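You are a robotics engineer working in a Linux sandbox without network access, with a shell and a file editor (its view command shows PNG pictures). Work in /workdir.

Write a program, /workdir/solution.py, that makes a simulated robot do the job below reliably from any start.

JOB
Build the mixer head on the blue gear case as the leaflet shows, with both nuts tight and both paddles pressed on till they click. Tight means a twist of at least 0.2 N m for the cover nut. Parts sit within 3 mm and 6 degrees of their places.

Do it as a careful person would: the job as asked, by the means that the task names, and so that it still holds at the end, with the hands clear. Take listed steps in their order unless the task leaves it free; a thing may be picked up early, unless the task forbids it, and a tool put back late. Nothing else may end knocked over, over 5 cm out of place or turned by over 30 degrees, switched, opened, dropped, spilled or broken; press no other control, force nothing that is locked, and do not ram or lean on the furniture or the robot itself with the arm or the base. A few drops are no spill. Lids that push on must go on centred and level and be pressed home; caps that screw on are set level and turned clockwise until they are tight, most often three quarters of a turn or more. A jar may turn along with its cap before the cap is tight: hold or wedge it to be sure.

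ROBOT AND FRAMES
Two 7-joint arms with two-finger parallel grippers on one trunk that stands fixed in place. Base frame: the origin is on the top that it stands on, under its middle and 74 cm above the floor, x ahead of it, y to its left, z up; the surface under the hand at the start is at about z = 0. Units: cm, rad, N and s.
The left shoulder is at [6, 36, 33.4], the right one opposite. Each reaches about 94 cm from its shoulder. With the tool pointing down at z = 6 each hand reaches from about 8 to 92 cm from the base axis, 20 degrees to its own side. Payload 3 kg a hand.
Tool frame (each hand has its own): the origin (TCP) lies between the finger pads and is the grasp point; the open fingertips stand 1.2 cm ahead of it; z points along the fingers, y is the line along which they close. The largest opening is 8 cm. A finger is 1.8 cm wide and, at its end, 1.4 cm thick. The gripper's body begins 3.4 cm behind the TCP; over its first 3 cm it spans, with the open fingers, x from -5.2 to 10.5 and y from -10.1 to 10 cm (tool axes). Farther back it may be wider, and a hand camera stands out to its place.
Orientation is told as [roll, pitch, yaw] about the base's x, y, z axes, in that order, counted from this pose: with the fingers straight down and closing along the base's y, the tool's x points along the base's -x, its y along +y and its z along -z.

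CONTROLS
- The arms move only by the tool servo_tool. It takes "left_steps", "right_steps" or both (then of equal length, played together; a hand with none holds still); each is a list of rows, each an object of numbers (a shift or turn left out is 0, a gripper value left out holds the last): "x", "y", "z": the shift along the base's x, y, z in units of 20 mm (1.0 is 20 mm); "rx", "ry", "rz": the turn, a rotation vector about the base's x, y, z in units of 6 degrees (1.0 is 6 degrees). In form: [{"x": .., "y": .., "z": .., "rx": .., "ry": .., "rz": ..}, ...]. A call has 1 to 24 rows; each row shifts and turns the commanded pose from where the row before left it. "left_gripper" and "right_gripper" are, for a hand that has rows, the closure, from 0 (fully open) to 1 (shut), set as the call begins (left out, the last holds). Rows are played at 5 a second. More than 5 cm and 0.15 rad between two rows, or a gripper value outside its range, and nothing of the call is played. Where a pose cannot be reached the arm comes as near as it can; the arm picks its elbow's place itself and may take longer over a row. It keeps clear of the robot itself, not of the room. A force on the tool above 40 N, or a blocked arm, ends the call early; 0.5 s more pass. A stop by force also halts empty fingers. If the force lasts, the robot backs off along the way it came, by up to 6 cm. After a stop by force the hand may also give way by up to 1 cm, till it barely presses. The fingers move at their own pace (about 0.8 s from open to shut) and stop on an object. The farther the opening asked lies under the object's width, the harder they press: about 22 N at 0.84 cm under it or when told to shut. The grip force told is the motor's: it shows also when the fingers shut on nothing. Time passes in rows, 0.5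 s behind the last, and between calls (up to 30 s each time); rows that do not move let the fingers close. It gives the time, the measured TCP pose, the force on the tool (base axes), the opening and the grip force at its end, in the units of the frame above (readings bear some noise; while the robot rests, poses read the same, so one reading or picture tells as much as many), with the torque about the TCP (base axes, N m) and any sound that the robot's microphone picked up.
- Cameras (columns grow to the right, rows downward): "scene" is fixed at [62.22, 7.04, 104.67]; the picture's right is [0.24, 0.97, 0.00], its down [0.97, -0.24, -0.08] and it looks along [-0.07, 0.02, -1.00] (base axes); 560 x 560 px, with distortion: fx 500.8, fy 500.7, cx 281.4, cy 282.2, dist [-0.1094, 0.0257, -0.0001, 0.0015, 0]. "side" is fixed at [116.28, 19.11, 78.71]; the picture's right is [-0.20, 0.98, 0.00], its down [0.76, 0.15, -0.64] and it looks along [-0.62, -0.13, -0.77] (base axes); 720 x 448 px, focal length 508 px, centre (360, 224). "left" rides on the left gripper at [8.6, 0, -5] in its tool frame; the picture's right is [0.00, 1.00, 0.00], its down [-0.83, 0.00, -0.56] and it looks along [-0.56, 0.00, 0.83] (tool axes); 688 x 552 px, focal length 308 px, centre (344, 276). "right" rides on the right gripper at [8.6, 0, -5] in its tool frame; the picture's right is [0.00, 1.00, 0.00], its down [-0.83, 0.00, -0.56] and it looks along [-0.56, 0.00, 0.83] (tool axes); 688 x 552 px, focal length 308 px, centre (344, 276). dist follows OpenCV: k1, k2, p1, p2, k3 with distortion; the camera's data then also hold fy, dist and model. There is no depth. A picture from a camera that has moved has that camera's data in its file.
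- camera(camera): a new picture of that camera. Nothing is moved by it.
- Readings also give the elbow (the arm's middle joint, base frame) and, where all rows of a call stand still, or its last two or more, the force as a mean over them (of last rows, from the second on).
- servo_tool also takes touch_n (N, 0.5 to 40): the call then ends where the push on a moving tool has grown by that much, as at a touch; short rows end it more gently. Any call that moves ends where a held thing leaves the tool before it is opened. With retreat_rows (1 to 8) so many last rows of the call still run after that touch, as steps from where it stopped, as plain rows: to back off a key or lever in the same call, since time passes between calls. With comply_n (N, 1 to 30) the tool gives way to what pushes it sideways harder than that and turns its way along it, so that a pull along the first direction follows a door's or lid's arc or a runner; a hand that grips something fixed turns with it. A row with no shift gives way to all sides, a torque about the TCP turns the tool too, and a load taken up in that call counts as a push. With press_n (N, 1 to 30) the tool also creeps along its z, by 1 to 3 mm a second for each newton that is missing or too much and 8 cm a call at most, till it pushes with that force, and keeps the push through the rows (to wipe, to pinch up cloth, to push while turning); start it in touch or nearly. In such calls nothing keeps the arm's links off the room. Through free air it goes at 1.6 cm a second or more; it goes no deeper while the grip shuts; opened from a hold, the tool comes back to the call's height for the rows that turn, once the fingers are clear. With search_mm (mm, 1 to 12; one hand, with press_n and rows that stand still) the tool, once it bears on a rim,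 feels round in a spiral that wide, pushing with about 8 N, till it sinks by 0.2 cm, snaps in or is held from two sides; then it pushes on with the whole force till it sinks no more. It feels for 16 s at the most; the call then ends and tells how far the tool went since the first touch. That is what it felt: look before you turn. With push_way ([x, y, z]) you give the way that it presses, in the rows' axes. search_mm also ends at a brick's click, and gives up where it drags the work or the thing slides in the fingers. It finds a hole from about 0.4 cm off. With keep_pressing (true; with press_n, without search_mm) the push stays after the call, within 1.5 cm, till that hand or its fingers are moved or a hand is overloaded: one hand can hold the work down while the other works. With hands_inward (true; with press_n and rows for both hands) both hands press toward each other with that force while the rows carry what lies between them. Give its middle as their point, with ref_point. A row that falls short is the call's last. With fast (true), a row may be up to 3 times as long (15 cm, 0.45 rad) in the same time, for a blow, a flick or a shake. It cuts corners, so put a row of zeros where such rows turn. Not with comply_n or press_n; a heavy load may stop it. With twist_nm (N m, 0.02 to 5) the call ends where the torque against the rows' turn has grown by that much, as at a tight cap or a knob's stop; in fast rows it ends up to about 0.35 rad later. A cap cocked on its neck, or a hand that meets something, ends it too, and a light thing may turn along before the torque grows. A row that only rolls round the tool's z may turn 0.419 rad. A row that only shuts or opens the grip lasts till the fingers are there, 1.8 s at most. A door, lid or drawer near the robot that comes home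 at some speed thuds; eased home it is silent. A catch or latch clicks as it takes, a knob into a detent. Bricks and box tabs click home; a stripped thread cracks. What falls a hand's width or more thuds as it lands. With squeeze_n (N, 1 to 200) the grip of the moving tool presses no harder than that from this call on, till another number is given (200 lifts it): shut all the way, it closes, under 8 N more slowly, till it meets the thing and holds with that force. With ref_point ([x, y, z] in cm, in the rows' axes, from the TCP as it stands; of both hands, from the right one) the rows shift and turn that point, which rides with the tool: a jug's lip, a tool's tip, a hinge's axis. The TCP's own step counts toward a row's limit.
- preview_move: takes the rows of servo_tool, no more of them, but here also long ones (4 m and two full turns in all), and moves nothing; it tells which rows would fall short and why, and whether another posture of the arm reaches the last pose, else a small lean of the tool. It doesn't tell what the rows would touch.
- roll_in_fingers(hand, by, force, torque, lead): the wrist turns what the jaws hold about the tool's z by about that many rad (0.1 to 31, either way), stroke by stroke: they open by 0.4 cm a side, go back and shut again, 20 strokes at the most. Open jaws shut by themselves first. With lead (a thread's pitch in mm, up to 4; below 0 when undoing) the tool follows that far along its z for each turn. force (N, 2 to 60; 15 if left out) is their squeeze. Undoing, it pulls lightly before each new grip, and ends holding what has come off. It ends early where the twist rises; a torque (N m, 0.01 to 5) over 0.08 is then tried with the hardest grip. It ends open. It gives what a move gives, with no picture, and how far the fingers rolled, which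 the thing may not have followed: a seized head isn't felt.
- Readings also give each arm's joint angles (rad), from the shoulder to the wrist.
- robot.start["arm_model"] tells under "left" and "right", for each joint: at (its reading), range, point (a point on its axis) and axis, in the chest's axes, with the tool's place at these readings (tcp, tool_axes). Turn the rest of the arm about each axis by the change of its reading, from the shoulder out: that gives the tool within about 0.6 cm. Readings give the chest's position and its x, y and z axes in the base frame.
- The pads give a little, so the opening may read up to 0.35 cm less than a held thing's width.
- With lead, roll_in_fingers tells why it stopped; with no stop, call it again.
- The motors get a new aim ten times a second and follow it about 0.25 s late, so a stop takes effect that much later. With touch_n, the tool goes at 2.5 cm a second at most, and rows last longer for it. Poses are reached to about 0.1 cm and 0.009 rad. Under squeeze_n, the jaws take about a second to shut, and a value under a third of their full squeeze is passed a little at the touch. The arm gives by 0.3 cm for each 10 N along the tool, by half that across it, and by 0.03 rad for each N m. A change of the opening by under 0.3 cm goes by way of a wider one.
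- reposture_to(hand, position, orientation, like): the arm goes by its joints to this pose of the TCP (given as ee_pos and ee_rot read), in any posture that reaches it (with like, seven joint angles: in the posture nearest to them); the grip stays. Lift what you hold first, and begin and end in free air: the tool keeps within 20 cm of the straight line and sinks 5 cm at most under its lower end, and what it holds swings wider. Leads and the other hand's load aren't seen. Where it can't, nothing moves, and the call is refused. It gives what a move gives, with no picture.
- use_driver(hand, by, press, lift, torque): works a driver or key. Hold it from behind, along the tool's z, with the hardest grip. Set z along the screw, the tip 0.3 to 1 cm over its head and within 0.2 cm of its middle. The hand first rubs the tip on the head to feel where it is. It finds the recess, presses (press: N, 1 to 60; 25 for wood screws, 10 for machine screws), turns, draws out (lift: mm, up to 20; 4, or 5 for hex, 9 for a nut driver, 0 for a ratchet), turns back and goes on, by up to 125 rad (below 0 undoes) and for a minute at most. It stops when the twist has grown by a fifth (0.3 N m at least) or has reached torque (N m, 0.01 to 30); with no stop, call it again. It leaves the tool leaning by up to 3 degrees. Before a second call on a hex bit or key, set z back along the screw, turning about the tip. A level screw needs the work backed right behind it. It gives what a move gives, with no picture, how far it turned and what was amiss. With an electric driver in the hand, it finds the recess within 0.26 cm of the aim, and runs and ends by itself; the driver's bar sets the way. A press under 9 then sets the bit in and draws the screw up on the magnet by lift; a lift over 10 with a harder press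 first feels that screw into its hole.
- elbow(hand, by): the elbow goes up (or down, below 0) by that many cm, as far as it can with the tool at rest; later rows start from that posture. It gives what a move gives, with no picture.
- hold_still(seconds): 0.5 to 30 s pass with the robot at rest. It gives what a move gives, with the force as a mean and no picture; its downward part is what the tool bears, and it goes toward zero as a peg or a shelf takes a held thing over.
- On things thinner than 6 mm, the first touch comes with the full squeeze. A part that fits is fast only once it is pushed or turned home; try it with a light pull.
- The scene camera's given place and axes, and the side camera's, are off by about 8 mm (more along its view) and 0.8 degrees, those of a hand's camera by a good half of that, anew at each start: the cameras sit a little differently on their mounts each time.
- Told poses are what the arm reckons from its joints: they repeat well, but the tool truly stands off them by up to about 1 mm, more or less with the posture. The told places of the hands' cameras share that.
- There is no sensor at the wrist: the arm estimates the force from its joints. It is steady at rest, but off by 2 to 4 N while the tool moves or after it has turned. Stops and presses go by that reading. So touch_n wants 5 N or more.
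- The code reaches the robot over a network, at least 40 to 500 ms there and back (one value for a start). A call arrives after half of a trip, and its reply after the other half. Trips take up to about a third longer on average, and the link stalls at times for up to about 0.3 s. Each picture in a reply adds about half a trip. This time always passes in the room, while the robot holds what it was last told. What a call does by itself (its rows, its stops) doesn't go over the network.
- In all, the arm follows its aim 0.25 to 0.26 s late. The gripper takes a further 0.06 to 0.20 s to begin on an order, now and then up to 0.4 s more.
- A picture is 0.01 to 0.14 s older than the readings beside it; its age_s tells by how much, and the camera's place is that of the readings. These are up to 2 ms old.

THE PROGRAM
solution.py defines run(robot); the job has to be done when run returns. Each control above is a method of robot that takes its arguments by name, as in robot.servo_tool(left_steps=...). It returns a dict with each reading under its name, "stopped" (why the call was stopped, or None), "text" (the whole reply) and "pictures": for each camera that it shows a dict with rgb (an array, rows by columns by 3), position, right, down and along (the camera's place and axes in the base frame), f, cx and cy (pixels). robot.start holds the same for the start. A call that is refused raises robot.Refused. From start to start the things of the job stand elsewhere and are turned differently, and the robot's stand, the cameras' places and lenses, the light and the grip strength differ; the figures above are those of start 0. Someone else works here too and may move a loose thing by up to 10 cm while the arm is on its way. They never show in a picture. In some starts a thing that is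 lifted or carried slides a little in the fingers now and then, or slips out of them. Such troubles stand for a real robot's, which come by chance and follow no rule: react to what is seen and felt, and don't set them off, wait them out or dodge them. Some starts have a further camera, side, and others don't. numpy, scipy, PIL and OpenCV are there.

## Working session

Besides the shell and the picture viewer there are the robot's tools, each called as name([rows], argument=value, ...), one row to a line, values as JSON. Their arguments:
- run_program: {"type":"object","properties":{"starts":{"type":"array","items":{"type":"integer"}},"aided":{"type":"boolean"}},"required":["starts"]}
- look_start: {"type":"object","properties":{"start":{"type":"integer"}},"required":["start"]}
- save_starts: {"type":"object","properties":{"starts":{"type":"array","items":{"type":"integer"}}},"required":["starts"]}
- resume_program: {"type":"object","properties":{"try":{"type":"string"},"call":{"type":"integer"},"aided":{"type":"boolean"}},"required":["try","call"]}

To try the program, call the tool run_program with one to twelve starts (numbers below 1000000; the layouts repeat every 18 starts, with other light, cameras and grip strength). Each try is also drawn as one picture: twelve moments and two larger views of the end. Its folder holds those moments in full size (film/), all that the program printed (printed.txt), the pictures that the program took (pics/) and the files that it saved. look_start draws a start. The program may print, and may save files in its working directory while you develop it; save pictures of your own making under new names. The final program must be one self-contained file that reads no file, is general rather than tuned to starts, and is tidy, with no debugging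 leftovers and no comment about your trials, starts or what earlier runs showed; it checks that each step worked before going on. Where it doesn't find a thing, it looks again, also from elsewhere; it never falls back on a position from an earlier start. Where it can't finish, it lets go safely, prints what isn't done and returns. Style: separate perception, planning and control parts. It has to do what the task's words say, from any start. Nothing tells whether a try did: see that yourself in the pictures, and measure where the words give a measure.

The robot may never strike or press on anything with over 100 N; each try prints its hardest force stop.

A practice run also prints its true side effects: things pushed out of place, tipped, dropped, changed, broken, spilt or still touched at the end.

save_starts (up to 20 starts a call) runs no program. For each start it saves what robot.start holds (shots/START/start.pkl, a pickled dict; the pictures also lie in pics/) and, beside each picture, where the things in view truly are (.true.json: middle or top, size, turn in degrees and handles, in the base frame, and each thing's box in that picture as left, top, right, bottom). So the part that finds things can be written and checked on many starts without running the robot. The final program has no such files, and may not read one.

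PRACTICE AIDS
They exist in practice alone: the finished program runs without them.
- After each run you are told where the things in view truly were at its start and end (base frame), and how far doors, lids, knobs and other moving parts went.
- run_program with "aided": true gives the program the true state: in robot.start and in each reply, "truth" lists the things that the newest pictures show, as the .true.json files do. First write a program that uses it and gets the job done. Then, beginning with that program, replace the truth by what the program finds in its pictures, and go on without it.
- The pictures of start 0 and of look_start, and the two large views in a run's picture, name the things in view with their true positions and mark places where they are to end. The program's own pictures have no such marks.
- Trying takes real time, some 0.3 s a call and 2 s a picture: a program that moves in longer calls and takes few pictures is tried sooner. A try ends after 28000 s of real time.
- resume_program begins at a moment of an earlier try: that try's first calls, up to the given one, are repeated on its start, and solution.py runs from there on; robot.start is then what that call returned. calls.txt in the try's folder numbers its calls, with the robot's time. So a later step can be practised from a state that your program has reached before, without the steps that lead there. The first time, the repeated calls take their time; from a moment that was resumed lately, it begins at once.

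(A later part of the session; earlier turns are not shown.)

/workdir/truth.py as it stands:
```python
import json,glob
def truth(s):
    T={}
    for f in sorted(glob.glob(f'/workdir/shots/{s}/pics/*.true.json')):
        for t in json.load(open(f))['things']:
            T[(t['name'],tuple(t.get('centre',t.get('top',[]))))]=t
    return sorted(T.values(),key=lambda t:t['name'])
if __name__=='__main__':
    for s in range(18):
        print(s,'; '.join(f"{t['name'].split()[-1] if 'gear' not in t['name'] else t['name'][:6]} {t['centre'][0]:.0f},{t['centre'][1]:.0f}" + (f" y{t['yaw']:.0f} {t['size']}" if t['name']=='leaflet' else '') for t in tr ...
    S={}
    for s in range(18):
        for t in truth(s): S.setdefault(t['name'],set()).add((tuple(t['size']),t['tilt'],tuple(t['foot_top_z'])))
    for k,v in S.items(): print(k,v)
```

run_program(starts=[200,201,202,203,204,205,206,207])

```text
start 200: the program ran to its end; ended at 978 s after 542 calls; force stops 0; side effects: none; picture: runs/034_start200/film.png
truly, at the start (base frame, cm): sun gear middle [30.4, -6.0, 1.8], turned 127.0 degrees; bronze bush middle [19.7, -24.3, 0.8], turned 140.0 degrees; planet gear middle [8.2, -7.1, 2.8], turned 161.0 degrees; shaft seal middle [68.0, -20.5, 0.5], turned 148.0 degrees; bronze bush middle [19.6, 1.8, 0.8], turned -89.0 degrees; planet gear middle [20.9, -3.8, 2.8], turned -35.0 degrees; shaft seal middle [57.3, -13.4, 0.5], turned 161.0 degrees; sealing ring middle [7.8, 20.5, 0.4], turned 118.0 degrees; gear cover middle [59.2, 3.5, 1.1], turned -7.0 degrees; cover nut middle [66.0, -10.5, 0.9], turned 3.0 degrees; mixing paddle middle [53.4, -9.7, 3.6], turned -154.0 degrees; cover nut middle [56.2, 14.6, 0.9], turned 162.0 degrees; mixing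 paddle middle [47.9, -16.8, 3.6], turned 113.0 degrees; leaflet middle [43.6, 28.8, 13.3], turned 3.0 degrees; paddle holder middle [76.0, 0.0, 1.2], turned 0.0 degrees
truly, at the end (base frame, cm): sun gear middle [41.0, 2.0, 5.1], turned 90.0 degrees; bronze bush middle [37.8, 2.0, 3.8], turned 141.0 degrees; planet gear middle [37.8, 2.0, 6.1], turned -169.0 degrees; shaft seal middle [44.2, 2.0, 6.3], turned 80.0 degrees; bronze bush middle [44.2, 2.0, 3.8], turned -33.0 degrees; planet gear middle [44.2, 1.9, 6.1], turned 12.0 degrees; shaft seal middle [37.8, 2.0, 6.3], turned -165.0 degrees; sealing ring middle [41.0, 2.0, 4.6], turned 84.0 degrees; gear cover middle [41.1, 2.0, 6.1], turned 0.0 degrees; cover nut middle [41.0, 6.4, 6.7], turned 134.0 degrees; mixing paddle middle [44.2, 1.9, 10.8], turned -171.0 degrees; cover nut middle [41.0, -2.4, 6.7], turned 106.0 degrees; mixing paddle middle [37.8, 2.0, 10.8], turned -171.0 degrees
Setback: the gear cover has slid in the fingers.
Setback: the cover nut has slid in the fingers.
The mixer head is built.

start 201: the program ran to its end; ended at 2235 s after 1259 calls; force stops 0; side effects: none; picture: runs/034_start201/film.png
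truly, at the start (base frame, cm): sun gear middle [10.5, 9.5, 1.8], turned 7.0 degrees; bronze bush middle [24.6, -15.6, 0.8], turned 108.0 degrees; planet gear middle [27.1, -3.8, 2.8], turned 71.0 degrees; shaft seal middle [16.0, -16.5, 0.5], turned -163.0 degrees; bronze bush middle [24.4, -24.8, 0.8], turned -163.0 degrees; planet gear middle [32.9, 5.0, 2.8], turned -117.0 degrees; shaft seal middle [49.8, -5.3, 0.5], turned 49.0 degrees; sealing ring middle [31.7, 25.1, 0.4], turned 0.0 degrees; gear cover middle [58.6, -20.9, 1.1], turned -31.0 degrees; cover nut middle [72.2, -26.9, 0.9], turned 130.0 degrees; mixing paddle middle [51.0, -49.7, 3.6], turned 105.0 degrees; cover nut middle [62.5, -43.8, 0.9], turned 126.0 degrees; mixing paddle middle [56.7, -27.7, 1.1], turned -30.0 degrees; leaflet middle [62.9, 2.5, 13.3], turned -46.0 degrees; paddle holder middle [48.7, -40.0, 1.2], turned -35.0 degrees
truly, at the end (base frame, cm): sun gear middle [37.5, -13.4, 5.1], turned 46.0 degrees; bronze bush middle [35.2, -11.2, 3.8], turned 63.0 degrees; planet gear middle [39.8, -15.7, 6.1], turned 56.0 degrees; shaft seal middle [16.0, -16.5, 0.5], turned -163.0 degrees; bronze bush middle [39.7, -15.7, 3.8], turned 154.0 degrees; planet gear middle [35.2, -11.2, 6.1], turned 145.0 degrees; shaft seal middle [49.8, -5.3, 0.5], turned 49.0 degrees; sealing ring middle [36.7, -17.9, 4.2], turned 6.0 degrees; gear cover middle [58.6, -20.9, 1.1], turned -31.0 degrees; cover nut middle [72.2, -26.9, 0.9], turned 130.0 degrees; mixing paddle middle [51.0, -49.7, 3.6], turned 105.0 degrees; cover nut middle [62.5, -43.8, 0.9], turned 126.0 degrees; mixing paddle middle [56.7, -27.7, 1.1], turned -30.0 degrees
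Setback: the bronze bush isn't where it was.
Setback: the right arm didn't get through (stopped in row 6 (right hand): the held thing left the tool; the commanded pose is now the measured one).
Setback: the sealing ring has slid in the fingers.
Setback: the right arm didn't get through (stopped in row 13 (right hand): the held thing left the tool; the commanded pose is now the measured one).
Setback: no sealing ring was found that a hand can take.
Setback: no sealing ring was found that a hand can take.
Setback: no sealing ring was found that a hand can take.
Setback: no sealing ring was found that a hand can take.
Setback: no sealing ring was found that a hand can take.
Setback: no sealing ring was found that a hand can take.
Setback: no sealing ring was found that a hand can take.
Setback: no sealing ring was found that a hand can take.
Setback: no sealing ring was found that a hand can take.
Setback: no sealing ring was found that a hand can take.
Setback: no sealing ring was found that a hand can take.
Setback: no sealing ring was found that a hand can take.
Setback: no sealing ring was found that a hand can take.
Setback: no sealing ring was found that a hand can take.
Setback: no sealing ring was found that a hand can take.
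Setback: no sealing ring was found that a hand can take.
Setback: no sealing ring was found that a hand can take.
Setback: no sealing ring was found that a hand can take.
Gave up: no sealing ring was found that a hand can take. Not fitted: sealing ring, gear cover, cover nut, cover nut, shaft seal, shaft seal, mixing paddle, mixing paddle.

start 202: the program ran to its end; ended at 1010 s after 550 calls; force stops 0; side effects: none; picture: runs/034_start202/film.png
truly, at the start (base frame, cm): sun gear middle [81.3, 2.7, 1.8], turned 102.0 degrees; bronze bush middle [49.2, 19.0, 0.8], turned 167.0 degrees; planet gear middle [93.4, 18.2, 2.8], turned -179.0 degrees; shaft seal middle [38.4, 20.8, 0.5], turned 99.0 degrees; bronze bush middle [71.1, -5.8, 0.8], turned 126.0 degrees; planet gear middle [68.9, 14.4, 2.8], turned 15.0 degrees; shaft seal middle [28.4, -11.1, 0.5], turned 94.0 degrees; sealing ring middle [84.3, -26.4, 0.4], turned -11.0 degrees; gear cover middle [40.6, -8.2, 1.1], turned -92.0 degrees; cover nut middle [49.8, 5.4, 0.9], turned 27.0 degrees; mixing paddle middle [16.3, 11.1, 3.6], turned -95.0 degrees; cover nut middle [28.1, -0.7, 0.9], turned -177.0 degrees; mixing paddle middle [21.2, 5.3, 4.8], turned -160.0 degrees; leaflet middle [48.6, -26.8, 13.3], turned 178.0 degrees; paddle holder middle [20.9, 3.7, 1.2], turned -168.0 degrees
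truly, at the end (base frame, cm): sun gear middle [59.0, -2.1, 5.1], turned 90.0 degrees; bronze bush middle [62.2, -2.0, 3.8], turned -113.0 degrees; planet gear middle [55.8, -2.1, 6.1], turned -56.0 degrees; shaft seal middle [55.8, -2.1, 6.3], turned 155.0 degrees; bronze bush middle [55.8, -2.1, 3.8], turned 113.0 degrees; planet gear middle [62.2, -2.1, 6.1], turned 78.0 degrees; shaft seal middle [62.3, -2.1, 6.3], turned 150.0 degrees; sealing ring middle [59.0, -2.0, 4.6], turned 90.0 degrees; gear cover middle [59.1, -2.1, 6.1], turned 180.0 degrees; cover nut middle [59.0, -6.4, 6.7], turned 75.0 degrees; mixing paddle middle [55.8, -2.1, 10.8], turned -169.0 degrees; cover nut middle [59.0, 2.4, 6.7], turned 43.0 degrees; mixing paddle middle [62.2, -2.1, 10.8], turned -169.0 degrees
Setback: the gear cover has slid in the fingers.
The mixer head is built.

start 203: the program ran to its end; ended at 1010 s after 525 calls; force stops 0; side effects: none; picture: runs/034_start203/film.png
truly, at the start (base frame, cm): sun gear middle [31.9, -11.2, 1.8], turned -18.0 degrees; bronze bush middle [40.8, -12.4, 0.8], turned 46.0 degrees; planet gear middle [7.6, -4.9, 2.8], turned 111.0 degrees; shaft seal middle [75.4, -11.9, 0.5], turned -140.0 degrees; bronze bush middle [21.8, -15.6, 0.8], turned -157.0 degrees; planet gear middle [25.3, -9.9, 2.8], turned 70.0 degrees; shaft seal middle [46.9, -17.2, 0.5], turned -39.0 degrees; sealing ring middle [15.6, 13.8, 0.4], turned -156.0 degrees; gear cover middle [62.9, 2.9, 1.1], turned 48.0 degrees; cover nut middle [38.6, -17.4, 0.9], turned 91.0 degrees; mixing paddle middle [86.0, 5.1, 3.6], turned -84.0 degrees; cover nut middle [65.1, -16.0, 0.9], turned 92.0 degrees; mixing paddle middle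 [57.1, -11.0, 3.6], turned -132.0 degrees; leaflet middle [48.9, 31.1, 13.3], turned -5.0 degrees; paddle holder middle [81.0, 0.0, 1.2], turned 0.0 degrees
truly, at the end (base frame, cm): sun gear middle [46.0, 2.0, 5.1], turned -90.0 degrees; bronze bush middle [49.2, 2.0, 3.8], turned 12.0 degrees; planet gear middle [42.9, 2.0, 6.1], turned 78.0 degrees; shaft seal middle [42.8, 2.0, 6.3], turned -162.0 degrees; bronze bush middle [42.8, 2.0, 3.8], turned -180.0 degrees; planet gear middle [49.2, 1.9, 6.1], turned 57.0 degrees; shaft seal middle [49.2, 1.9, 6.3], turned -96.0 degrees; sealing ring middle [46.0, 2.1, 4.6], turned -178.0 degrees; gear cover middle [46.1, 1.9, 6.1], turned 0.0 degrees; cover nut middle [46.0, -2.4, 6.7], turned -167.0 degrees; mixing paddle middle [42.9, 2.0, 10.8], turned 12.0 degrees; cover nut middle [46.0, 6.4, 6.7], turned 162.0 degrees; mixing paddle middle [49.2, 1.9, 10.8], turned -170.0 degrees
Setback: the bronze bush has slid in the fingers.
Setback: the sun gear isn't where it was.
The mixer head is built.

start 204: the program ran to its end; ended at 1011 s after 505 calls; force stops 1, the hardest at 40 N; side effects: none; picture: runs/034_start204/film.png
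truly, at the start (base frame, cm): sun gear middle [53.7, -14.8, 1.8], turned 116.0 degrees; bronze bush middle [62.4, 12.0, 0.8], turned 175.0 degrees; planet gear middle [81.6, 18.1, 2.8], turned -125.0 degrees; shaft seal middle [38.1, -16.3, 0.5], turned 9.0 degrees; bronze bush middle [57.2, 14.0, 0.8], turned 69.0 degrees; planet gear middle [72.5, 6.3, 2.8], turned 60.0 degrees; shaft seal middle [62.1, 3.8, 0.5], turned 89.0 degrees; sealing ring middle [83.5, -0.7, 0.4], turned 3.0 degrees; gear cover middle [26.0, -12.8, 1.1], turned 178.0 degrees; cover nut middle [30.3, 19.1, 0.9], turned -67.0 degrees; mixing paddle middle [7.8, -17.4, 3.6], turned 91.0 degrees; cover nut middle [36.8, 4.1, 0.9], turned 33.0 degrees; mixing paddle middle [28.1, 6.0, 3.6], turned 106.0 degrees; leaflet middle [51.0, -32.7, 13.3], turned 179.0 degrees
truly, at the end (base frame, cm): sun gear middle [49.0, -2.0, 5.1], turned 90.0 degrees; bronze bush middle [52.2, -2.0, 3.8], turned -135.0 degrees; planet gear middle [52.3, -2.1, 6.1], turned 169.0 degrees; shaft seal middle [45.9, -2.0, 6.3], turned 76.0 degrees; bronze bush middle [45.8, -2.0, 3.8], turned 0.0 degrees; planet gear middle [45.9, -2.0, 6.1], turned 56.0 degrees; shaft seal middle [52.3, -2.1, 6.3], turned 89.0 degrees; sealing ring middle [49.0, -2.1, 4.6], turned 104.0 degrees; gear cover middle [49.1, -2.1, 6.1], turned 180.0 degrees; cover nut middle [49.0, 2.4, 6.7], turned 100.0 degrees; mixing paddle middle [45.9, -2.0, 10.8], turned 11.0 degrees; cover nut middle [49.0, -6.4, 6.7], turned -89.0 degrees; mixing paddle middle [52.3, -2.1, 10.8], turned -172.0 degrees
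The mixer head is built.

start 205: the program ran to its end; ended at 917 s after 510 calls; force stops 0; side effects: none; picture: runs/034_start205/film.png
truly, at the start (base frame, cm): sun gear middle [48.4, -14.4, 1.8], turned -168.0 degrees; bronze bush middle [34.4, 8.7, 0.8], turned 21.0 degrees; planet gear middle [44.0, -25.4, 2.8], turned -43.0 degrees; shaft seal middle [68.1, -22.0, 0.5], turned 55.0 degrees; bronze bush middle [42.1, 14.9, 0.8], turned 66.0 degrees; planet gear middle [32.1, -4.9, 2.8], turned 11.0 degrees; shaft seal middle [60.7, -15.7, 0.5], turned 8.0 degrees; sealing ring middle [17.6, 11.0, 0.4], turned -48.0 degrees; gear cover middle [68.4, 11.1, 1.1], turned 128.0 degrees; cover nut middle [52.8, -8.8, 0.9], turned -168.0 degrees; mixing paddle middle [55.0, -15.9, 3.6], turned -116.0 degrees; cover nut middle [68.0, -1.8, 0.9], turned -32.0 degrees; mixing paddle middle [77.9, -15.5, 3.6], turned -29.0 degrees; leaflet middle [54.9, 33.4, 13.3], turned 0.0 degrees; paddle holder middle [86.0, 0.0, 1.2], turned 0.0 degrees
truly, at the end (base frame, cm): sun gear middle [51.0, 2.0, 5.1], turned -90.0 degrees; bronze bush middle [54.2, 2.0, 3.8], turned -1.0 degrees; planet gear middle [47.8, 2.0, 6.1], turned -57.0 degrees; shaft seal middle [54.2, 1.9, 6.3], turned -1.0 degrees; bronze bush middle [47.8, 2.0, 3.8], turned -12.0 degrees; planet gear middle [54.2, 1.9, 6.1], turned -34.0 degrees; shaft seal middle [47.8, 2.0, 6.3], turned 42.0 degrees; sealing ring middle [51.0, 2.0, 4.6], turned -70.0 degrees; gear cover middle [51.1, 1.9, 6.1], turned 180.0 degrees; cover nut middle [51.0, -2.4, 6.7], turned -57.0 degrees; mixing paddle middle [54.2, 1.9, 10.8], turned -169.0 degrees; cover nut middle [51.0, 6.4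, 6.7], turned 132.0 degrees; mixing paddle middle [47.9, 2.0, 10.8], turned 11.0 degrees
The mixer head is built.

start 206: the program ran to its end; ended at 1144 s after 618 calls; force stops 0; side effects: none; picture: runs/034_start206/film.png
truly, at the start (base frame, cm): sun gear middle [7.1, -11.4, 1.8], turned -98.0 degrees; bronze bush middle [25.0, 5.8, 0.8], turned -54.0 degrees; planet gear middle [20.3, -5.5, 2.8], turned 137.0 degrees; shaft seal middle [60.0, -5.9, 0.5], turned -147.0 degrees; bronze bush middle [46.0, -10.3, 0.8], turned -10.0 degrees; planet gear middle [29.0, 14.3, 2.8], turned 29.0 degrees; shaft seal middle [81.7, 3.0, 0.5], turned 45.0 degrees; sealing ring middle [15.7, 19.3, 0.4], turned 22.0 degrees; gear cover middle [58.6, 5.8, 1.1], turned 78.0 degrees; cover nut middle [67.3, -20.2, 0.9], turned 90.0 degrees; mixing paddle middle [76.6, 9.4, 3.6], turned 58.0 degrees; cover nut middle [57.9, -16.7, 0.9], turned 78.0 degrees; mixing paddle middle [65.8, -4.1, 0.9], turned -125.0 degrees; leaflet middle [47.2, 29.1, 13.3], turned 2.0 degrees; paddle holder middle [76.2, -8.0, 1.2], turned -14.0 degrees
truly, at the end (base frame, cm): sun gear middle [41.0, 2.0, 5.1], turned -90.0 degrees; bronze bush middle [37.8, 2.0, 3.8], turned -76.0 degrees; planet gear middle [44.3, 2.0, 6.1], turned -168.0 degrees; shaft seal middle [44.2, 2.0, 6.3], turned 179.0 degrees; bronze bush middle [44.2, 2.0, 3.8], turned 35.0 degrees; planet gear middle [37.8, 2.0, 6.1], turned -56.0 degrees; shaft seal middle [37.8, 2.0, 6.3], turned -67.0 degrees; sealing ring middle [41.0, 1.9, 4.6], turned -34.0 degrees; gear cover middle [41.1, 1.9, 6.1], turned 0.0 degrees; cover nut middle [41.0, -2.4, 6.7], turned -127.0 degrees;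 mixing paddle middle [44.3, 2.0, 10.8], turned 11.0 degrees; cover nut middle [41.0, 6.4, 6.7], turned -27.0 degrees; mixing paddle middle [37.8, 2.0, 10.8], turned 12.0 degrees
Setback: the sun gear has slid in the fingers.
Setback: the left arm didn't get through (stopped in row 7 (left hand): the held thing left the tool; the commanded pose is now the measured one).
The mixer head is built.

start 207: the program ran to its end; ended at 944 s after 554 calls; force stops 0; side effects: none; picture: runs/034_start207/film.png
truly, at the start (base frame, cm): sun gear middle [40.5, 15.8, 1.8], turned 47.0 degrees; bronze bush middle [35.1, -6.4, 0.8], turned 144.0 degrees; planet gear middle [36.0, -0.6, 2.8], turned -93.0 degrees; shaft seal middle [50.6, 13.5, 0.5], turned -145.0 degrees; bronze bush middle [20.7, -11.9, 0.8], turned 86.0 degrees; planet gear middle [35.5, -13.3, 2.8], turned 72.0 degrees; shaft seal middle [57.3, -10.4, 0.5], turned 118.0 degrees; sealing ring middle [16.7, 11.5, 0.4], turned 90.0 degrees; gear cover middle [68.5, 4.3, 1.1], turned -178.0 degrees; cover nut middle [76.7, -14.4, 0.9], turned 102.0 degrees; mixing paddle middle [86.4, 22.1, 3.6], turned 29.0 degrees; cover nut middle [48.4, -11.5, 0.9], turned -105.0 degrees; mixing paddle middle [65.1, -6.7, 3.6], turned -179.0 degrees; leaflet middle [47.7, 32.3, 13.3], turned -2.0 degrees; paddle holder middle [84.3, 13.0, 1.2], turned -35.0 degrees
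truly, at the end (base frame, cm): sun gear middle [51.0, 2.0, 5.1], turned 90.0 degrees; bronze bush middle [47.8, 2.0, 3.8], turned 135.0 degrees; planet gear middle [54.3, 2.0, 6.1], turned -125.0 degrees; shaft seal middle [47.9, 2.0, 6.3], turned -99.0 degrees; bronze bush middle [54.2, 2.0, 3.8], turned 108.0 degrees; planet gear middle [47.9, 2.0, 6.1], turned 34.0 degrees; shaft seal middle [54.3, 2.0, 6.3], turned 51.0 degrees; sealing ring middle [51.1, 2.0, 4.6], turned 79.0 degrees; gear cover middle [51.1, 2.0, 6.1], turned 180.0 degrees; cover nut middle [51.0, -2.4, 6.7], turned 101.0 degrees; mixing paddle middle [47.9, 2.0, 10.8], turned 11.0 degrees; cover nut middle [51.0, 6.4, 6.7], turned -94.0 degrees; mixing paddle middle [54.3, 2.0, 10.8], turned -169.0 degrees; leaflet middle [47.7, 32.3, 13.3], turned -2.0 degrees
Setback: the bronze bush isn't where it was.
Setback: the gear cover doesn't go on.
Setback: the cover nut has slid in the fingers.
Setback: the left arm didn't get through (stopped in row 11 (left hand): the held thing left the tool; the commanded pose is now the measured one).
The mixer head is built.
```

View /workdir/runs/034_start201/film.png

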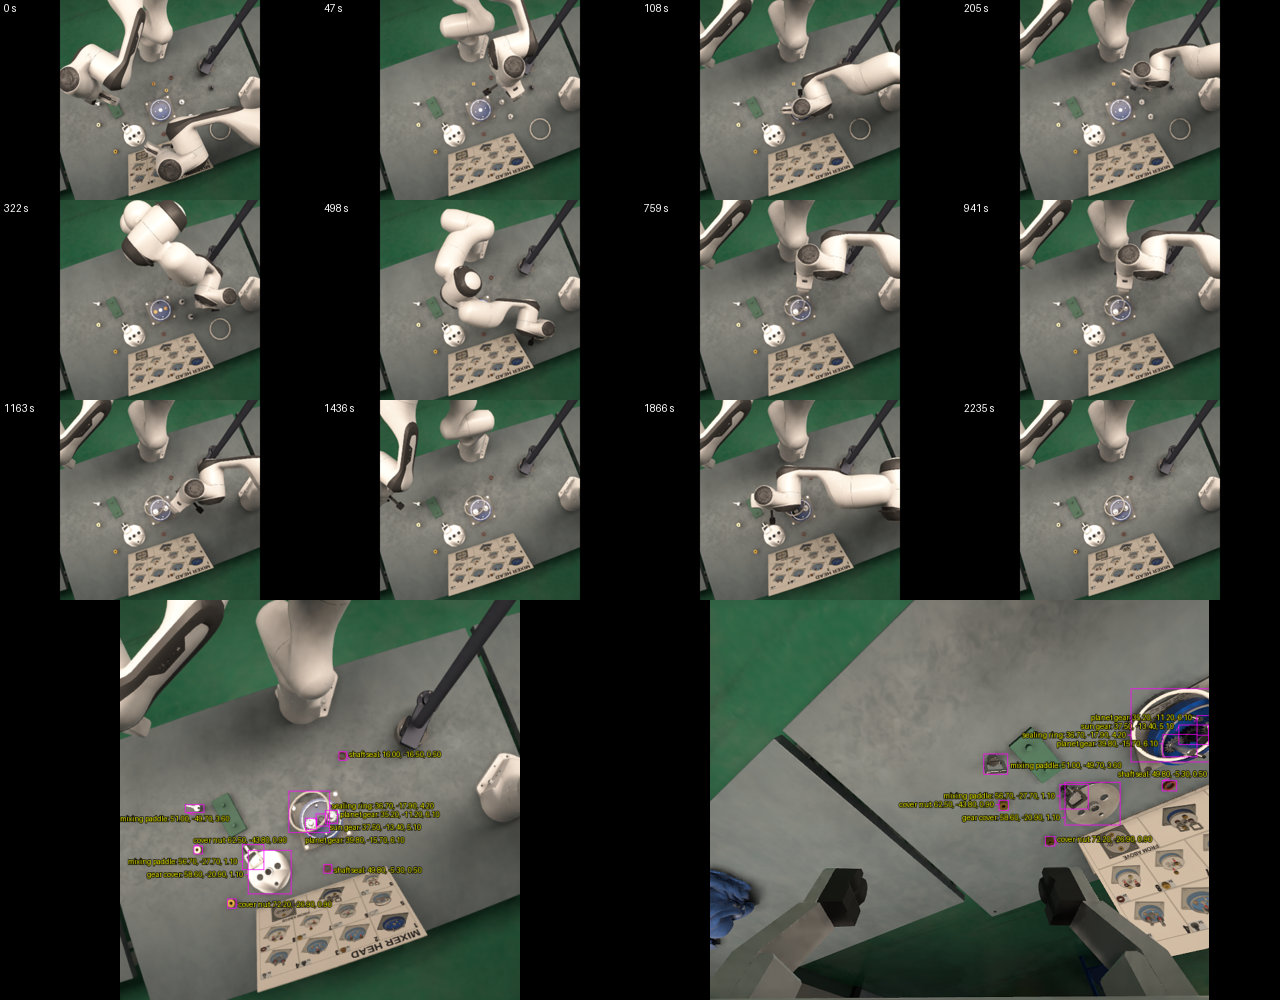

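```bash
cd /workdir; ls runs/034_start201 runs/034_start201/film; ls runs/034_start201/pics | wc -l; grep -n -i "left the tool" runs/034_start201/calls.txt | head; sed -n 1,5p runs/034_start201/calls.txt; grep -n -i "limit\|40" runs/034_start204/calls.txt | head; cat dev/mkresume.py dev/resume.py
```

```text
runs/034_start201:
calls.txt
film
film.png
pics
printed.txt
solution.py

runs/034_start201/film:
00_0s.png
01_47s.png
02_108s.png
03_205s.png
04_322s.png
05_498s.png
06_759s.png
07_941s.png
08_1163s.png
09_1436s.png
10_1866s.png
11_2235s.png
728
1 0.2 s camera
2 0.6 s camera
3 5.9 s servo_tool
4 8.9 s servo_tool
5 9.2 s camera
40:40 70.8 s preview_move
140:140 269.4 s preview_move
206:206 401.6 s servo_tool
207:207 402.6 s servo_tool
208:208 403.8 s servo_tool
209:209 405.4 s servo_tool
210:210 405.8 s camera
211:211 407.4 s preview_move
226:226 440.5 s servo_tool
227:227 440.8 s camera
exec(open('/workdir/dev/lib.py').read())
# mkresume.py RUN call ... : saves bench states for dev/resume.py
S=[]
for run,n in zip(sys.argv[1::2],map(int,sys.argv[2::2])):
    L=loadlog(run); e=L['log'][n-1]; s=L['log'][n]['state']; S.append((np.r_[e['readings']['left_ee_pos'],e['readings']['right_ee_pos']],s))
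    print(run,n,e['control'],e['where'][-5:],[(p[0],p[1][:3,3].round(1),round(tilt_of(p[1]),2)) for p in s['parts'] if tilt_of(p[1])>.1],len(s['parts']),s['loads'])
pickle.dump(S,open('/workdir/dev/resume.pkl','wb'))


# ---- resume with a saved bench state; stops after STEPS_ON more parts
STEPS_ON = 1
def _known(self):
    import pickle
    here = np.r_[self.arms[0].pose[:3, 3], self.arms[1].pose[:3, 3]]
    s = min(pickle.load(open('/workdir/dev/resume.pkl', 'rb')), key=lambda e: norm(e[0] - here))[1]
    KN = {k.name: k for k in (*STEPS, PADDLE_HOLDER)}
    self.case = Thing(PLATED_CASE, s['case']); self.leaflet = Thing(LEAFLET, s['leaflet'], 1.5)
    self.parts = [Part(KN[n].shape, p, kind=KN[n], fitted=f) for n, p, f in s['parts']]
    for a in self.arms:
        a.mount = s['mounts'].get(a.name); a.camera_shift = s['shifts'][a.name]
        if s['loads'][a.name]:
            n, p = s['loads'][a.name]; a.load = Part(KN[n].shape, p, kind=KN[n]); a.load.grip = min(KN[n].grips, key=lambda g: abs(g.width - a.opening))
    self.working = max(self.arms, key=lambda a: norm((self.waiting_place(a) - a.place)[:3]))
Bench.get_to_know = _known
_fill = Assembler.fill
DONE = []
def _fill2(self, kind, place):
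    seat = self.bench.case.pose @ place
    if any(p.fitted and p.kind is kind and norm((p.pose - seat)[:3, 3]) < 0.5 for p in self.bench.parts): return
    if len(DONE) >= STEPS_ON: raise Setback('enough')
    _fill(self, kind, place); DONE.append(kind)
Assembler.fill = _fill2
```

```bash
cd /workdir && ls runs/034_start201/pics | sed -n '1,8p;200,300p' | tr '\n' ' '; cat runs/034_start201/pics/$(ls runs/034_start201/pics | grep json | sed -n 120p); echo; cat dev/lib.py; cat mont.py; cat dev/stress.py
```

```text
000_left.json 000_left.png 000_right.json 000_right.png 000_scene.json 000_scene.png 000_side.json 000_side.png 1219_left.png 1222_left.json 1222_left.png 1225_left.json 1225_left.png 1228_left.json 1228_left.png 1231_left.json 1231_left.png 1234_left.json 1234_left.png 1237_left.json 1237_left.png 1242_left.json 1242_left.png 1249_right.json 1249_right.png 124_left.json 124_left.png 1252_right.json 1252_right.png 1255_right.json 1255_right.png 1258_right.json 1258_right.png 1262_right.json 1262_right.png 1265_right.json 1265_right.png 1268_right.json 1268_right.png 1273_right.json 1273_right.png 1276_right.json 1276_right.png 1279_right.json 1279_right.png 127_left.json 127_left.png 1282_right.json 1282_right.png 1285_right.json 1285_right.png 1288_right.json 1288_right.png 1291_right.json 1291_right.png 1295_right.json 1295_right.png 1299_right.json 1299_right.png 1307_left.json 1307_left.png 1310_left.json 1310_left.png 1313_left.json 1313_left.png 1316_left.json 1316_left.png 1319_left.json 1319_left.png 131_left.json 131_left.png 1322_left.json 1322_left.png 1325_left.json 1325_left.png 133_left.json 133_left.png 136_left.json 136_left.png 141_left.json 141_left.png 147_left.json 147_left.png 151_left.json 151_left.png 153_left.json 153_left.png 156_left.json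 156_left.png 161_left.json 161_left.png 168_left.json 168_left.png 173_left.json 173_left.png 175_left.json 175_left.png 178_left.json 178_left.png 183_left.json 183_left.png 197_right.json 197_right.png 199_right.json 199_right.png 202_right.json 202_right.png 206_right.json 206_right.png {"position": [25.78, -15.0, 25.12], "right": [-0.7034, 0.7108, -0.0007], "down": [0.5879, 0.5823, 0.5614], "along": [0.3995, 0.3944, -0.8276], "f": 307.7, "cx": 344.0, "cy": 276.0, "age_s": 0.088}
import sys,glob,pickle,time,os; sys.path.insert(0,'/workdir')
_src=''.join(open(f).read() for f in sorted(glob.glob('/workdir/src/*.py')))
open('/tmp/all_src.py','w').write(_src)
exec(compile(_src,'/tmp/all_src.py','exec'))
from truth import truth
np.set_printoptions(suppress=True,precision=2,linewidth=200)
def start(i): return pickle.load(open(f'/workdir/shots/{i}/start.pkl','rb'))
def tiles(ims,cols):
    ims=list(ims)
    h=max(i.shape[0] for i in ims); w=max(i.shape[1] for i in ims)
    ims=[cv2.copyMakeBorder(i,0,h-i.shape[0],0,w-i.shape[1],cv2.BORDER_CONSTANT) for i in ims]
    while len(ims)%cols: ims.append(ims[0]*0)
    return np.vstack([np.hstack(ims[i:i+cols]) for i in range(0,len(ims),cols)])
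def draw(v,items,s=4,pad=12,screens=(),rot=True,full=False):
    os_=[v.outline(sh,inverse(v.pose)@T,2.5,screens) for sh,T in items]
    px=np.vstack([o.pixels for o in os_]+[np.zeros((0,2))])
    if not len(px) and not full: return np.zeros((8,8,3),np.uint8)
    if full: lo=np.zeros(2,int); hi=v.size
    else: lo=np.maximum(px.min(0).astype(int)-pad,0); hi=np.minimum(px.max(0).astype(int)+pad,v.size)
    im=v.rgb[lo[1]:hi[1],lo[0]:hi[0],::-1]
    im=(255*(im/255.)**.7).astype(np.uint8)
    if s>20: s=s/max(im.shape)
    im=cv2.resize(im,None,fx=s,fy=s,interpolation=cv2.INTER_CUBIC if s>1 else cv2.INTER_AREA)
    for p in px:
        q=((p-lo+.5)*s-.5).round().astype(int); im[q[1]:q[1]+1+(s>2),q[0]:q[0]+1+(s>2)]=(0,0,255)
    return im[::-1,::-1].copy() if rot else im
def fitdims(make,d0,items,reaches=(6,4,3,2,2,1.5,1.5,1.5),sig=.3,doubts=[0]*6,screens=()):
    """items: list of (pose, views); each pose gets its own correction"""
    d=np.array(d0,float); d0=d.copy(); poses=[p for p,_ in items]; n=len(d)
    for reach in reaches:
        A=[];b=[];w=[]
        sh=make(d); alts=[make(d+1e-6*e) for e in np.eye(n)]
        for k,(_,views) in enumerate(items):
          pose=poses[k]
          for v in views:
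            C=inverse(v.pose)@pose; eye=inverse(C)[:3,3]; sp=.0913
            P,Tn=sh.edges(eye,sp); px=v.to_pixels(apply(C,P)); ok=~sh.hides(P,eye)&v.sees(apply(pose,P),screens)
            nn=unit(v.to_pixels(apply(C,P+.01*Tn))-px)[:,::-1]*(1,-1)
            off,cl=v.nearest_edges(Outline(P[ok],Tn[ok],px[ok],nn[ok]),reach)
            J=np.zeros((ok.sum(),n+6*len(items)))
            try:
                for j,a in enumerate(alts): J[:,j]=np.sum((v.to_pixels(apply(C,a.edges(eye,sp)[0]))-px)*nn,1)[ok]/1e-6
            except ValueError: continue
            for j,e in enumerate(np.eye(6)): J[:,n+6*k+j]=np.sum((v.project(apply(moved(pose,e[:3]*1e-6,e[3:]*1e-6),P))-px)*nn,1)[ok]/1e-6
            A.append(J);b.append(off);w.append(cl)
        A=np.vstack(A);b=np.concatenate(b);cl=np.concatenate(w); st=np.zeros(A.shape[1])
        s=np.r_[np.ones(n)*sig,np.tile(np.maximum(doubts,1e-7),len(items))]
        for sc in (.6,.4,.3,.3):
            w=.2*cl**2/(1+((b-A@st)/(sc*reach))**2)**2
            st=np.linalg.solve((A.T*w)@A+np.diag(s**-2.),(A.T*w)@b-np.r_[(d-d0)/sig**2,np.zeros(6*len(items))])
        d+=st[:n]; poses=[moved(p,st[n+6*k:][:3],st[n+6*k+3:][:3]) for k,p in enumerate(poses)]
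    print('dims',d.round(3).tolist(),'support',np.array([support(make(d),p,v,screens) for p,(_,v) in zip(poses,items)]))
    return d,poses
def toolof(rd,h): return make_pose(rd[h+'_ee_pos'],Rotation.from_euler('xyz',rd[h+'_ee_rot']).as_matrix()@TOOL_DOWN)
def loadlog(run):
    fs=glob.glob(f'/workdir/runs/{run}/log.seq')
    if fs:
        f=open(fs[0],'rb'); st=pickle.load(f); log=[]
        while True:
            try: log.append(pickle.load(f))
            except Exception: break
        return dict(start=st,log=log,**{k:log[-1]['state'][k] for k in ('mounts','shifts','case','leaflet')})
    return pickle.load(open(glob.glob(f'/workdir/runs/{run}/log.pkl')[0],'rb'))
def viewof(L,e):
    (c,p),=e['pictures'].items(); v=View({**p,'rgb':cv2.imdecode(p['rgb'],1)}); v.cam=c; v.rd=e['readings']; v.where=e['where']; v.truth=e['truth']
    v.told=moved(v.told,L.get('shifts',{}).get(c,np.zeros(3)))
    v.pose=v.told@L.get('mounts',{}).get(c,np.eye(4))
    if c in('left','right'):
        v.tool=toolof(v.rd,c); v.screens=[Thing(fingers(round(v.rd[c+'_gripper_width'],1)),v.tool)]
    return v
def surveyed(s):
    L=loadlog(f'00[89]_start{s}' if isinstance(s,int) else s); V=[viewof(L,e) for e in L['log'] if e['pictures'] and 'get_to_know' in e['where']]
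    fx=[Thing(TRUNK,make_pose(),.2),Thing(ARM_STAND,upright(6,36),.2),Thing(ARM_STAND,upright(6,-36),.2),Thing(PLATED_CASE,L['case']),Thing(LEAFLET,L['leaflet'],1.5)]
    return L,V,fx
class Replay:
    """plays a log back, whatever is asked"""
    class Refused(Exception): pass
    def __init__(self,L,stop=10**9): self.start=L['start']; self.log=L['log']; self.i=0; self.stop=min(stop,len(self.log))
    def __getattr__(self,name):
        def call(**k):
            if self.i>=self.stop: raise StopIteration
            e=self.log[self.i]; self.i+=1; assert e['control']==name,(self.i,name,e['control'])
            return {**e['readings'],'pictures':{c:{**p,'rgb':cv2.imdecode(p['rgb'],1)} for c,p in e['pictures'].items()}}
        return call
KN={k.name:k for k in (*STEPS,PADDLE_HOLDER)}
def partof(name,pose,fitted=False): return Part(KN[name].shape,pose,kind=KN[name],fitted=fitted)
def true_pose(t):
    k=KN[t['name']]; return upright(*t['centre'][:2],(sum(t['foot_top_z'])+t['centre'][2])/3-k.shape.height/2,np.radians(t['yaw']))
def nearest_truth(e,part):
    c=[t for t in e['truth'] or [] if t['name']==part.kind.name]
    return min(c,key=lambda t:norm(np.array(t['centre'])-part.middle)) if c else None
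def note(*a):
    if not isinstance(a[0],Bench): print(*a)
def bench_at(L,n):
    """the bench as it was after call n (state as logged with call n+1)"""
    class R:
        class Refused(Exception): pass
        start=L['start']
        def camera(self,camera): return self.start
        def preview_move(self,**k): return {'text':''}
    b=Bench(R()); s=L['log'][min(n,len(L['log'])-1)]['state']; b.link.readings.update(L['log'][n-1]['readings'])
    b.case=Thing(PLATED_CASE,s['case']); b.leaflet=Thing(LEAFLET,s['leaflet'],1.5); b.parts=[partof(*p) for p in s['parts']]
    for a in b.arms:
        a.mount=s['mounts'].get(a.name); a.camera_shift=s['shifts'][a.name]; a.aim=a.pose
        if s['loads'][a.name]: a.load=partof(*s['loads'][a.name]); a.load.grip=min(a.load.kind.grips,key=lambda g:abs(g.width-a.opening))
    return b
import sys,cv2,numpy as np
# mont.py out cols scale [rot] files...
out=sys.argv[1]; cols=int(sys.argv[2]); sc=float(sys.argv[3]); fs=sys.argv[4:]
r=False; crop=None
if fs[0]=='rot': r=True; fs=fs[1:]
if fs[0].startswith('crop='): crop=list(map(int,fs[0][5:].split(','))); fs=fs[1:]
ims=[]
for f in fs:
    im=cv2.imread(f)
    if crop: im=im[crop[1]:crop[3],crop[0]:crop[2]]
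    if r: im=im[::-1,::-1]
    if ims: im=cv2.resize(im,ims[0].shape[1::-1],interpolation=cv2.INTER_CUBIC if sc>1 else cv2.INTER_AREA)
    else: im=cv2.resize(im,None,fx=sc,fy=sc,interpolation=cv2.INTER_CUBIC if sc>1 else cv2.INTER_AREA)
    im=im.copy(); cv2.putText(im,f.split('/')[-1][:-4],(4,14),0,.5,(0,0,255),1)
    ims.append(im)
while len(ims)%cols: ims.append(ims[0]*0)
cv2.imwrite(out,np.vstack([np.hstack(ims[i:i+cols]) for i in range(0,len(ims),cols)]))


# ---- stress: drops
import os
DICE = np.random.default_rng(int.from_bytes(os.urandom(4), 'big'))
DROPPED = {}
CHANCE = 0.6
_follow = Arm.follow
def _clumsy(self, corners, stride=4.5, **options):
    import traceback
    names = [f.name for f in traceback.extract_stack()]
    if self.load is not None and names[-2] == 'travel' and 'fit' in names:
        key = (self.load.kind.name, sum(p.fitted for p in BENCH[0].parts))
        if key not in DROPPED:
            DROPPED[key] = DICE.random() < CHANCE
            if DROPPED[key]:
                poses = self.eased([self.place, *corners], stride)
                i = int(DICE.integers(1, len(poses)))
                self.play(poses[:i])
                note('INJECT', self.load.kind.name, (self.pose @ self.load.pose)[:3, 3])
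                try: self.play((poses[i:] + poses[-1:] * 3)[:3], self.opening + 1.5)
                except Setback: pass
                self.load.grip = replace(self.load.grip, width=20)
                raise Setback('injected drop')
    _follow(self, corners, stride, **options)
Arm.follow = _clumsy
```

```bash
cd /workdir && awk '$2>640 && $2<830' runs/034_start201/calls.txt | awk '{printf "%s:%s:%s ", $1,$2,substr($4,1,3)}'; echo; ls runs/034_start201/pics | grep png | sort -n | awk -F_ '$1>330 && $1<500' | tr '\n' ' '
```

```text
339:640.1:pre 340:644.5:ser 341:644.7:cam 342:645.3:pre 343:648.8:ser 344:652.0:ser 345:652.2:cam 346:652.9:pre 347:656.8:ser 348:657.1:cam 349:657.8:pre 350:661.7:ser 351:661.9:cam 352:663.5:pre 353:664.7:pre 354:669.4:ser 355:673.7:ser 356:674.0:cam 357:676.8:pre 358:680.3:ser 359:680.6:cam 360:681.3:pre 361:683.5:ser 362:683.7:cam 363:684.4:pre 364:687.8:ser 365:688.0:cam 366:688.6:pre 367:691.6:ser 368:691.9:cam 369:692.5:pre 370:695.2:ser 371:695.4:cam 372:696.0:pre 373:697.8:ser 374:698.1:cam 375:698.7:pre 376:702.4:ser 377:705.9:ser 378:706.2:cam 379:706.8:pre 380:712.4:ser 381:717.7:ser 382:718.0:cam 383:719.7:pre 384:724.9:ser 385:729.9:ser 386:735.1:rep 387:735.8:pre 388:739.0:ser 389:739.2:cam 390:739.9:pre 391:742.7:ser 392:743.0:cam 393:743.7:pre 394:747.0:ser 395:747.3:cam 396:748.0:pre 397:750.6:ser 398:750.9:cam 399:751.6:pre 400:755.1:ser 401:755.4:cam 402:756.1:pre 403:759.4:ser 404:759.7:cam 405:760.4:pre 406:764.5:ser 407:764.8:cam 408:767.5:pre 409:771.3:ser 410:771.5:cam 411:772.1:pre 412:775.7:ser 413:775.9:cam 414:776.5:pre 415:778.7:ser 416:779.0:cam 417:779.6:pre 418:782.6:ser 419:782.8:cam 420:783.6:pre 421:785.8:ser 422:786.1:cam 423:786.8:pre 424:789.2:ser 425:789.4:cam 426:790.0:pre 427:795.0:ser 428:795.3:cam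 429:796.0:pre 430:800.8:ser 431:805.4:ser 432:805.6:cam 433:807.3:pre 434:811.3:ser 435:815.2:ser 436:816.6:rep 437:817.4:pre 438:819.9:ser 439:820.2:cam 440:820.8:pre 441:824.1:ser 442:824.4:cam 443:825.0:pre 444:828.8:ser 445:829.1:cam 446:829.7:pre 
332_right.png 335_right.png 338_right.png 341_right.png 348_left.png 351_left.png 354_left.png 357_left.png 360_left.png 363_left.png 366_left.png 371_left.png 377_right.png 380_right.png 383_right.png 386_right.png 391_right.png 394_right.png 397_right.png 402_right.png 405_right.png 409_right.png 412_right.png 415_right.png 418_right.png 421_right.png 425_right.png 429_right.png 437_left.png 440_left.png 443_left.png 446_left.png 449_left.png 453_left.png 456_left.png 459_left.png 462_left.png 465_left.png 468_left.png 471_left.png 474_left.png 477_left.png 482_left.png 489_right.png 492_right.png 495_right.png 498_right.png 
```

```bash
cd /workdir && awk '$2>520 && $2<645' runs/034_start201/calls.txt | awk '{printf "%s:%s:%s ", $1,$2,substr($4,1,3)}'; echo; ls runs/034_start201/pics | grep png | sort -n | awk -F_ '$1<345' | tr '\n' ' '; cd runs/034_start201/pics; python /workdir/mont.py /tmp/o.png 4 0.55 rot $(ls | grep png | sort -n | awk -F_ '$1>305 && $1<372' | head -16)
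```

```text
268:523.4:ser 269:524.4:ser 270:525.7:ser 271:527.3:ser 272:529.9:pre 273:533.5:ser 274:536.8:ser 275:537.1:cam 276:539.3:ser 277:539.5:cam 278:542.1:ser 279:543.5:ser 280:543.8:cam 281:545.8:ser 282:546.5:pre 283:549.9:ser 284:553.7:ser 285:555.1:ser 286:556.6:ser 287:557.3:pre 288:559.3:ser 289:559.5:cam 290:560.2:pre 291:563.4:ser 292:563.6:cam 293:564.3:pre 294:567.7:ser 295:567.9:cam 296:568.5:pre 297:572.7:ser 298:573.0:cam 299:573.9:pre 300:576.6:ser 301:582.2:rep 302:583.4:pre 303:587.0:ser 304:587.2:cam 305:587.9:pre 306:590.2:ser 307:590.5:cam 308:591.2:pre 309:593.4:ser 310:593.7:cam 311:594.4:pre 312:598.0:ser 313:598.3:cam 314:599.0:pre 315:602.8:ser 316:603.0:cam 317:603.6:pre 318:607.2:ser 319:607.4:cam 320:608.1:pre 321:611.2:ser 322:611.5:cam 323:612.1:pre 324:615.5:ser 325:618.7:ser 326:619.0:cam 327:620.5:pre 328:624.3:ser 329:626.9:rep 330:627.6:pre 331:630.2:ser 332:630.5:cam 333:631.1:pre 334:634.5:ser 335:634.8:cam 336:635.4:pre 337:639.2:ser 338:639.5:cam 339:640.1:pre 340:644.5:ser 341:644.7:cam 
000_left.png 000_right.png 000_scene.png 000_side.png 001_left.png 002_right.png 006_scene.png 010_right.png 014_right.png 017_right.png 021_right.png 025_right.png 029_right.png 033_right.png 036_right.png 040_right.png 044_right.png 047_right.png 051_right.png 056_right.png 065_left.png 069_left.png 072_left.png 076_left.png 080_left.png 084_left.png 087_left.png 091_left.png 094_left.png 098_left.png 101_left.png 104_left.png 108_left.png 115_left.png 117_left.png 120_left.png 124_left.png 127_left.png 131_left.png 133_left.png 136_left.png 141_left.png 147_left.png 151_left.png 153_left.png 156_left.png 161_left.png 168_left.png 173_left.png 175_left.png 178_left.png 183_left.png 197_right.png 199_right.png 202_right.png 206_right.png 223_right.png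 228_right.png 230_right.png 233_right.png 237_right.png 244_right.png 248_right.png 250_right.png 254_right.png 262_right.png 265_right.png 268_right.png 273_right.png 275_right.png 278_right.png 282_right.png 289_right.png 293_right.png 295_right.png 299_right.png 304_right.png 308_right.png 317_right.png 319_right.png 322_right.png 332_right.png 335_right.png 338_right.png 341_right.png 
```

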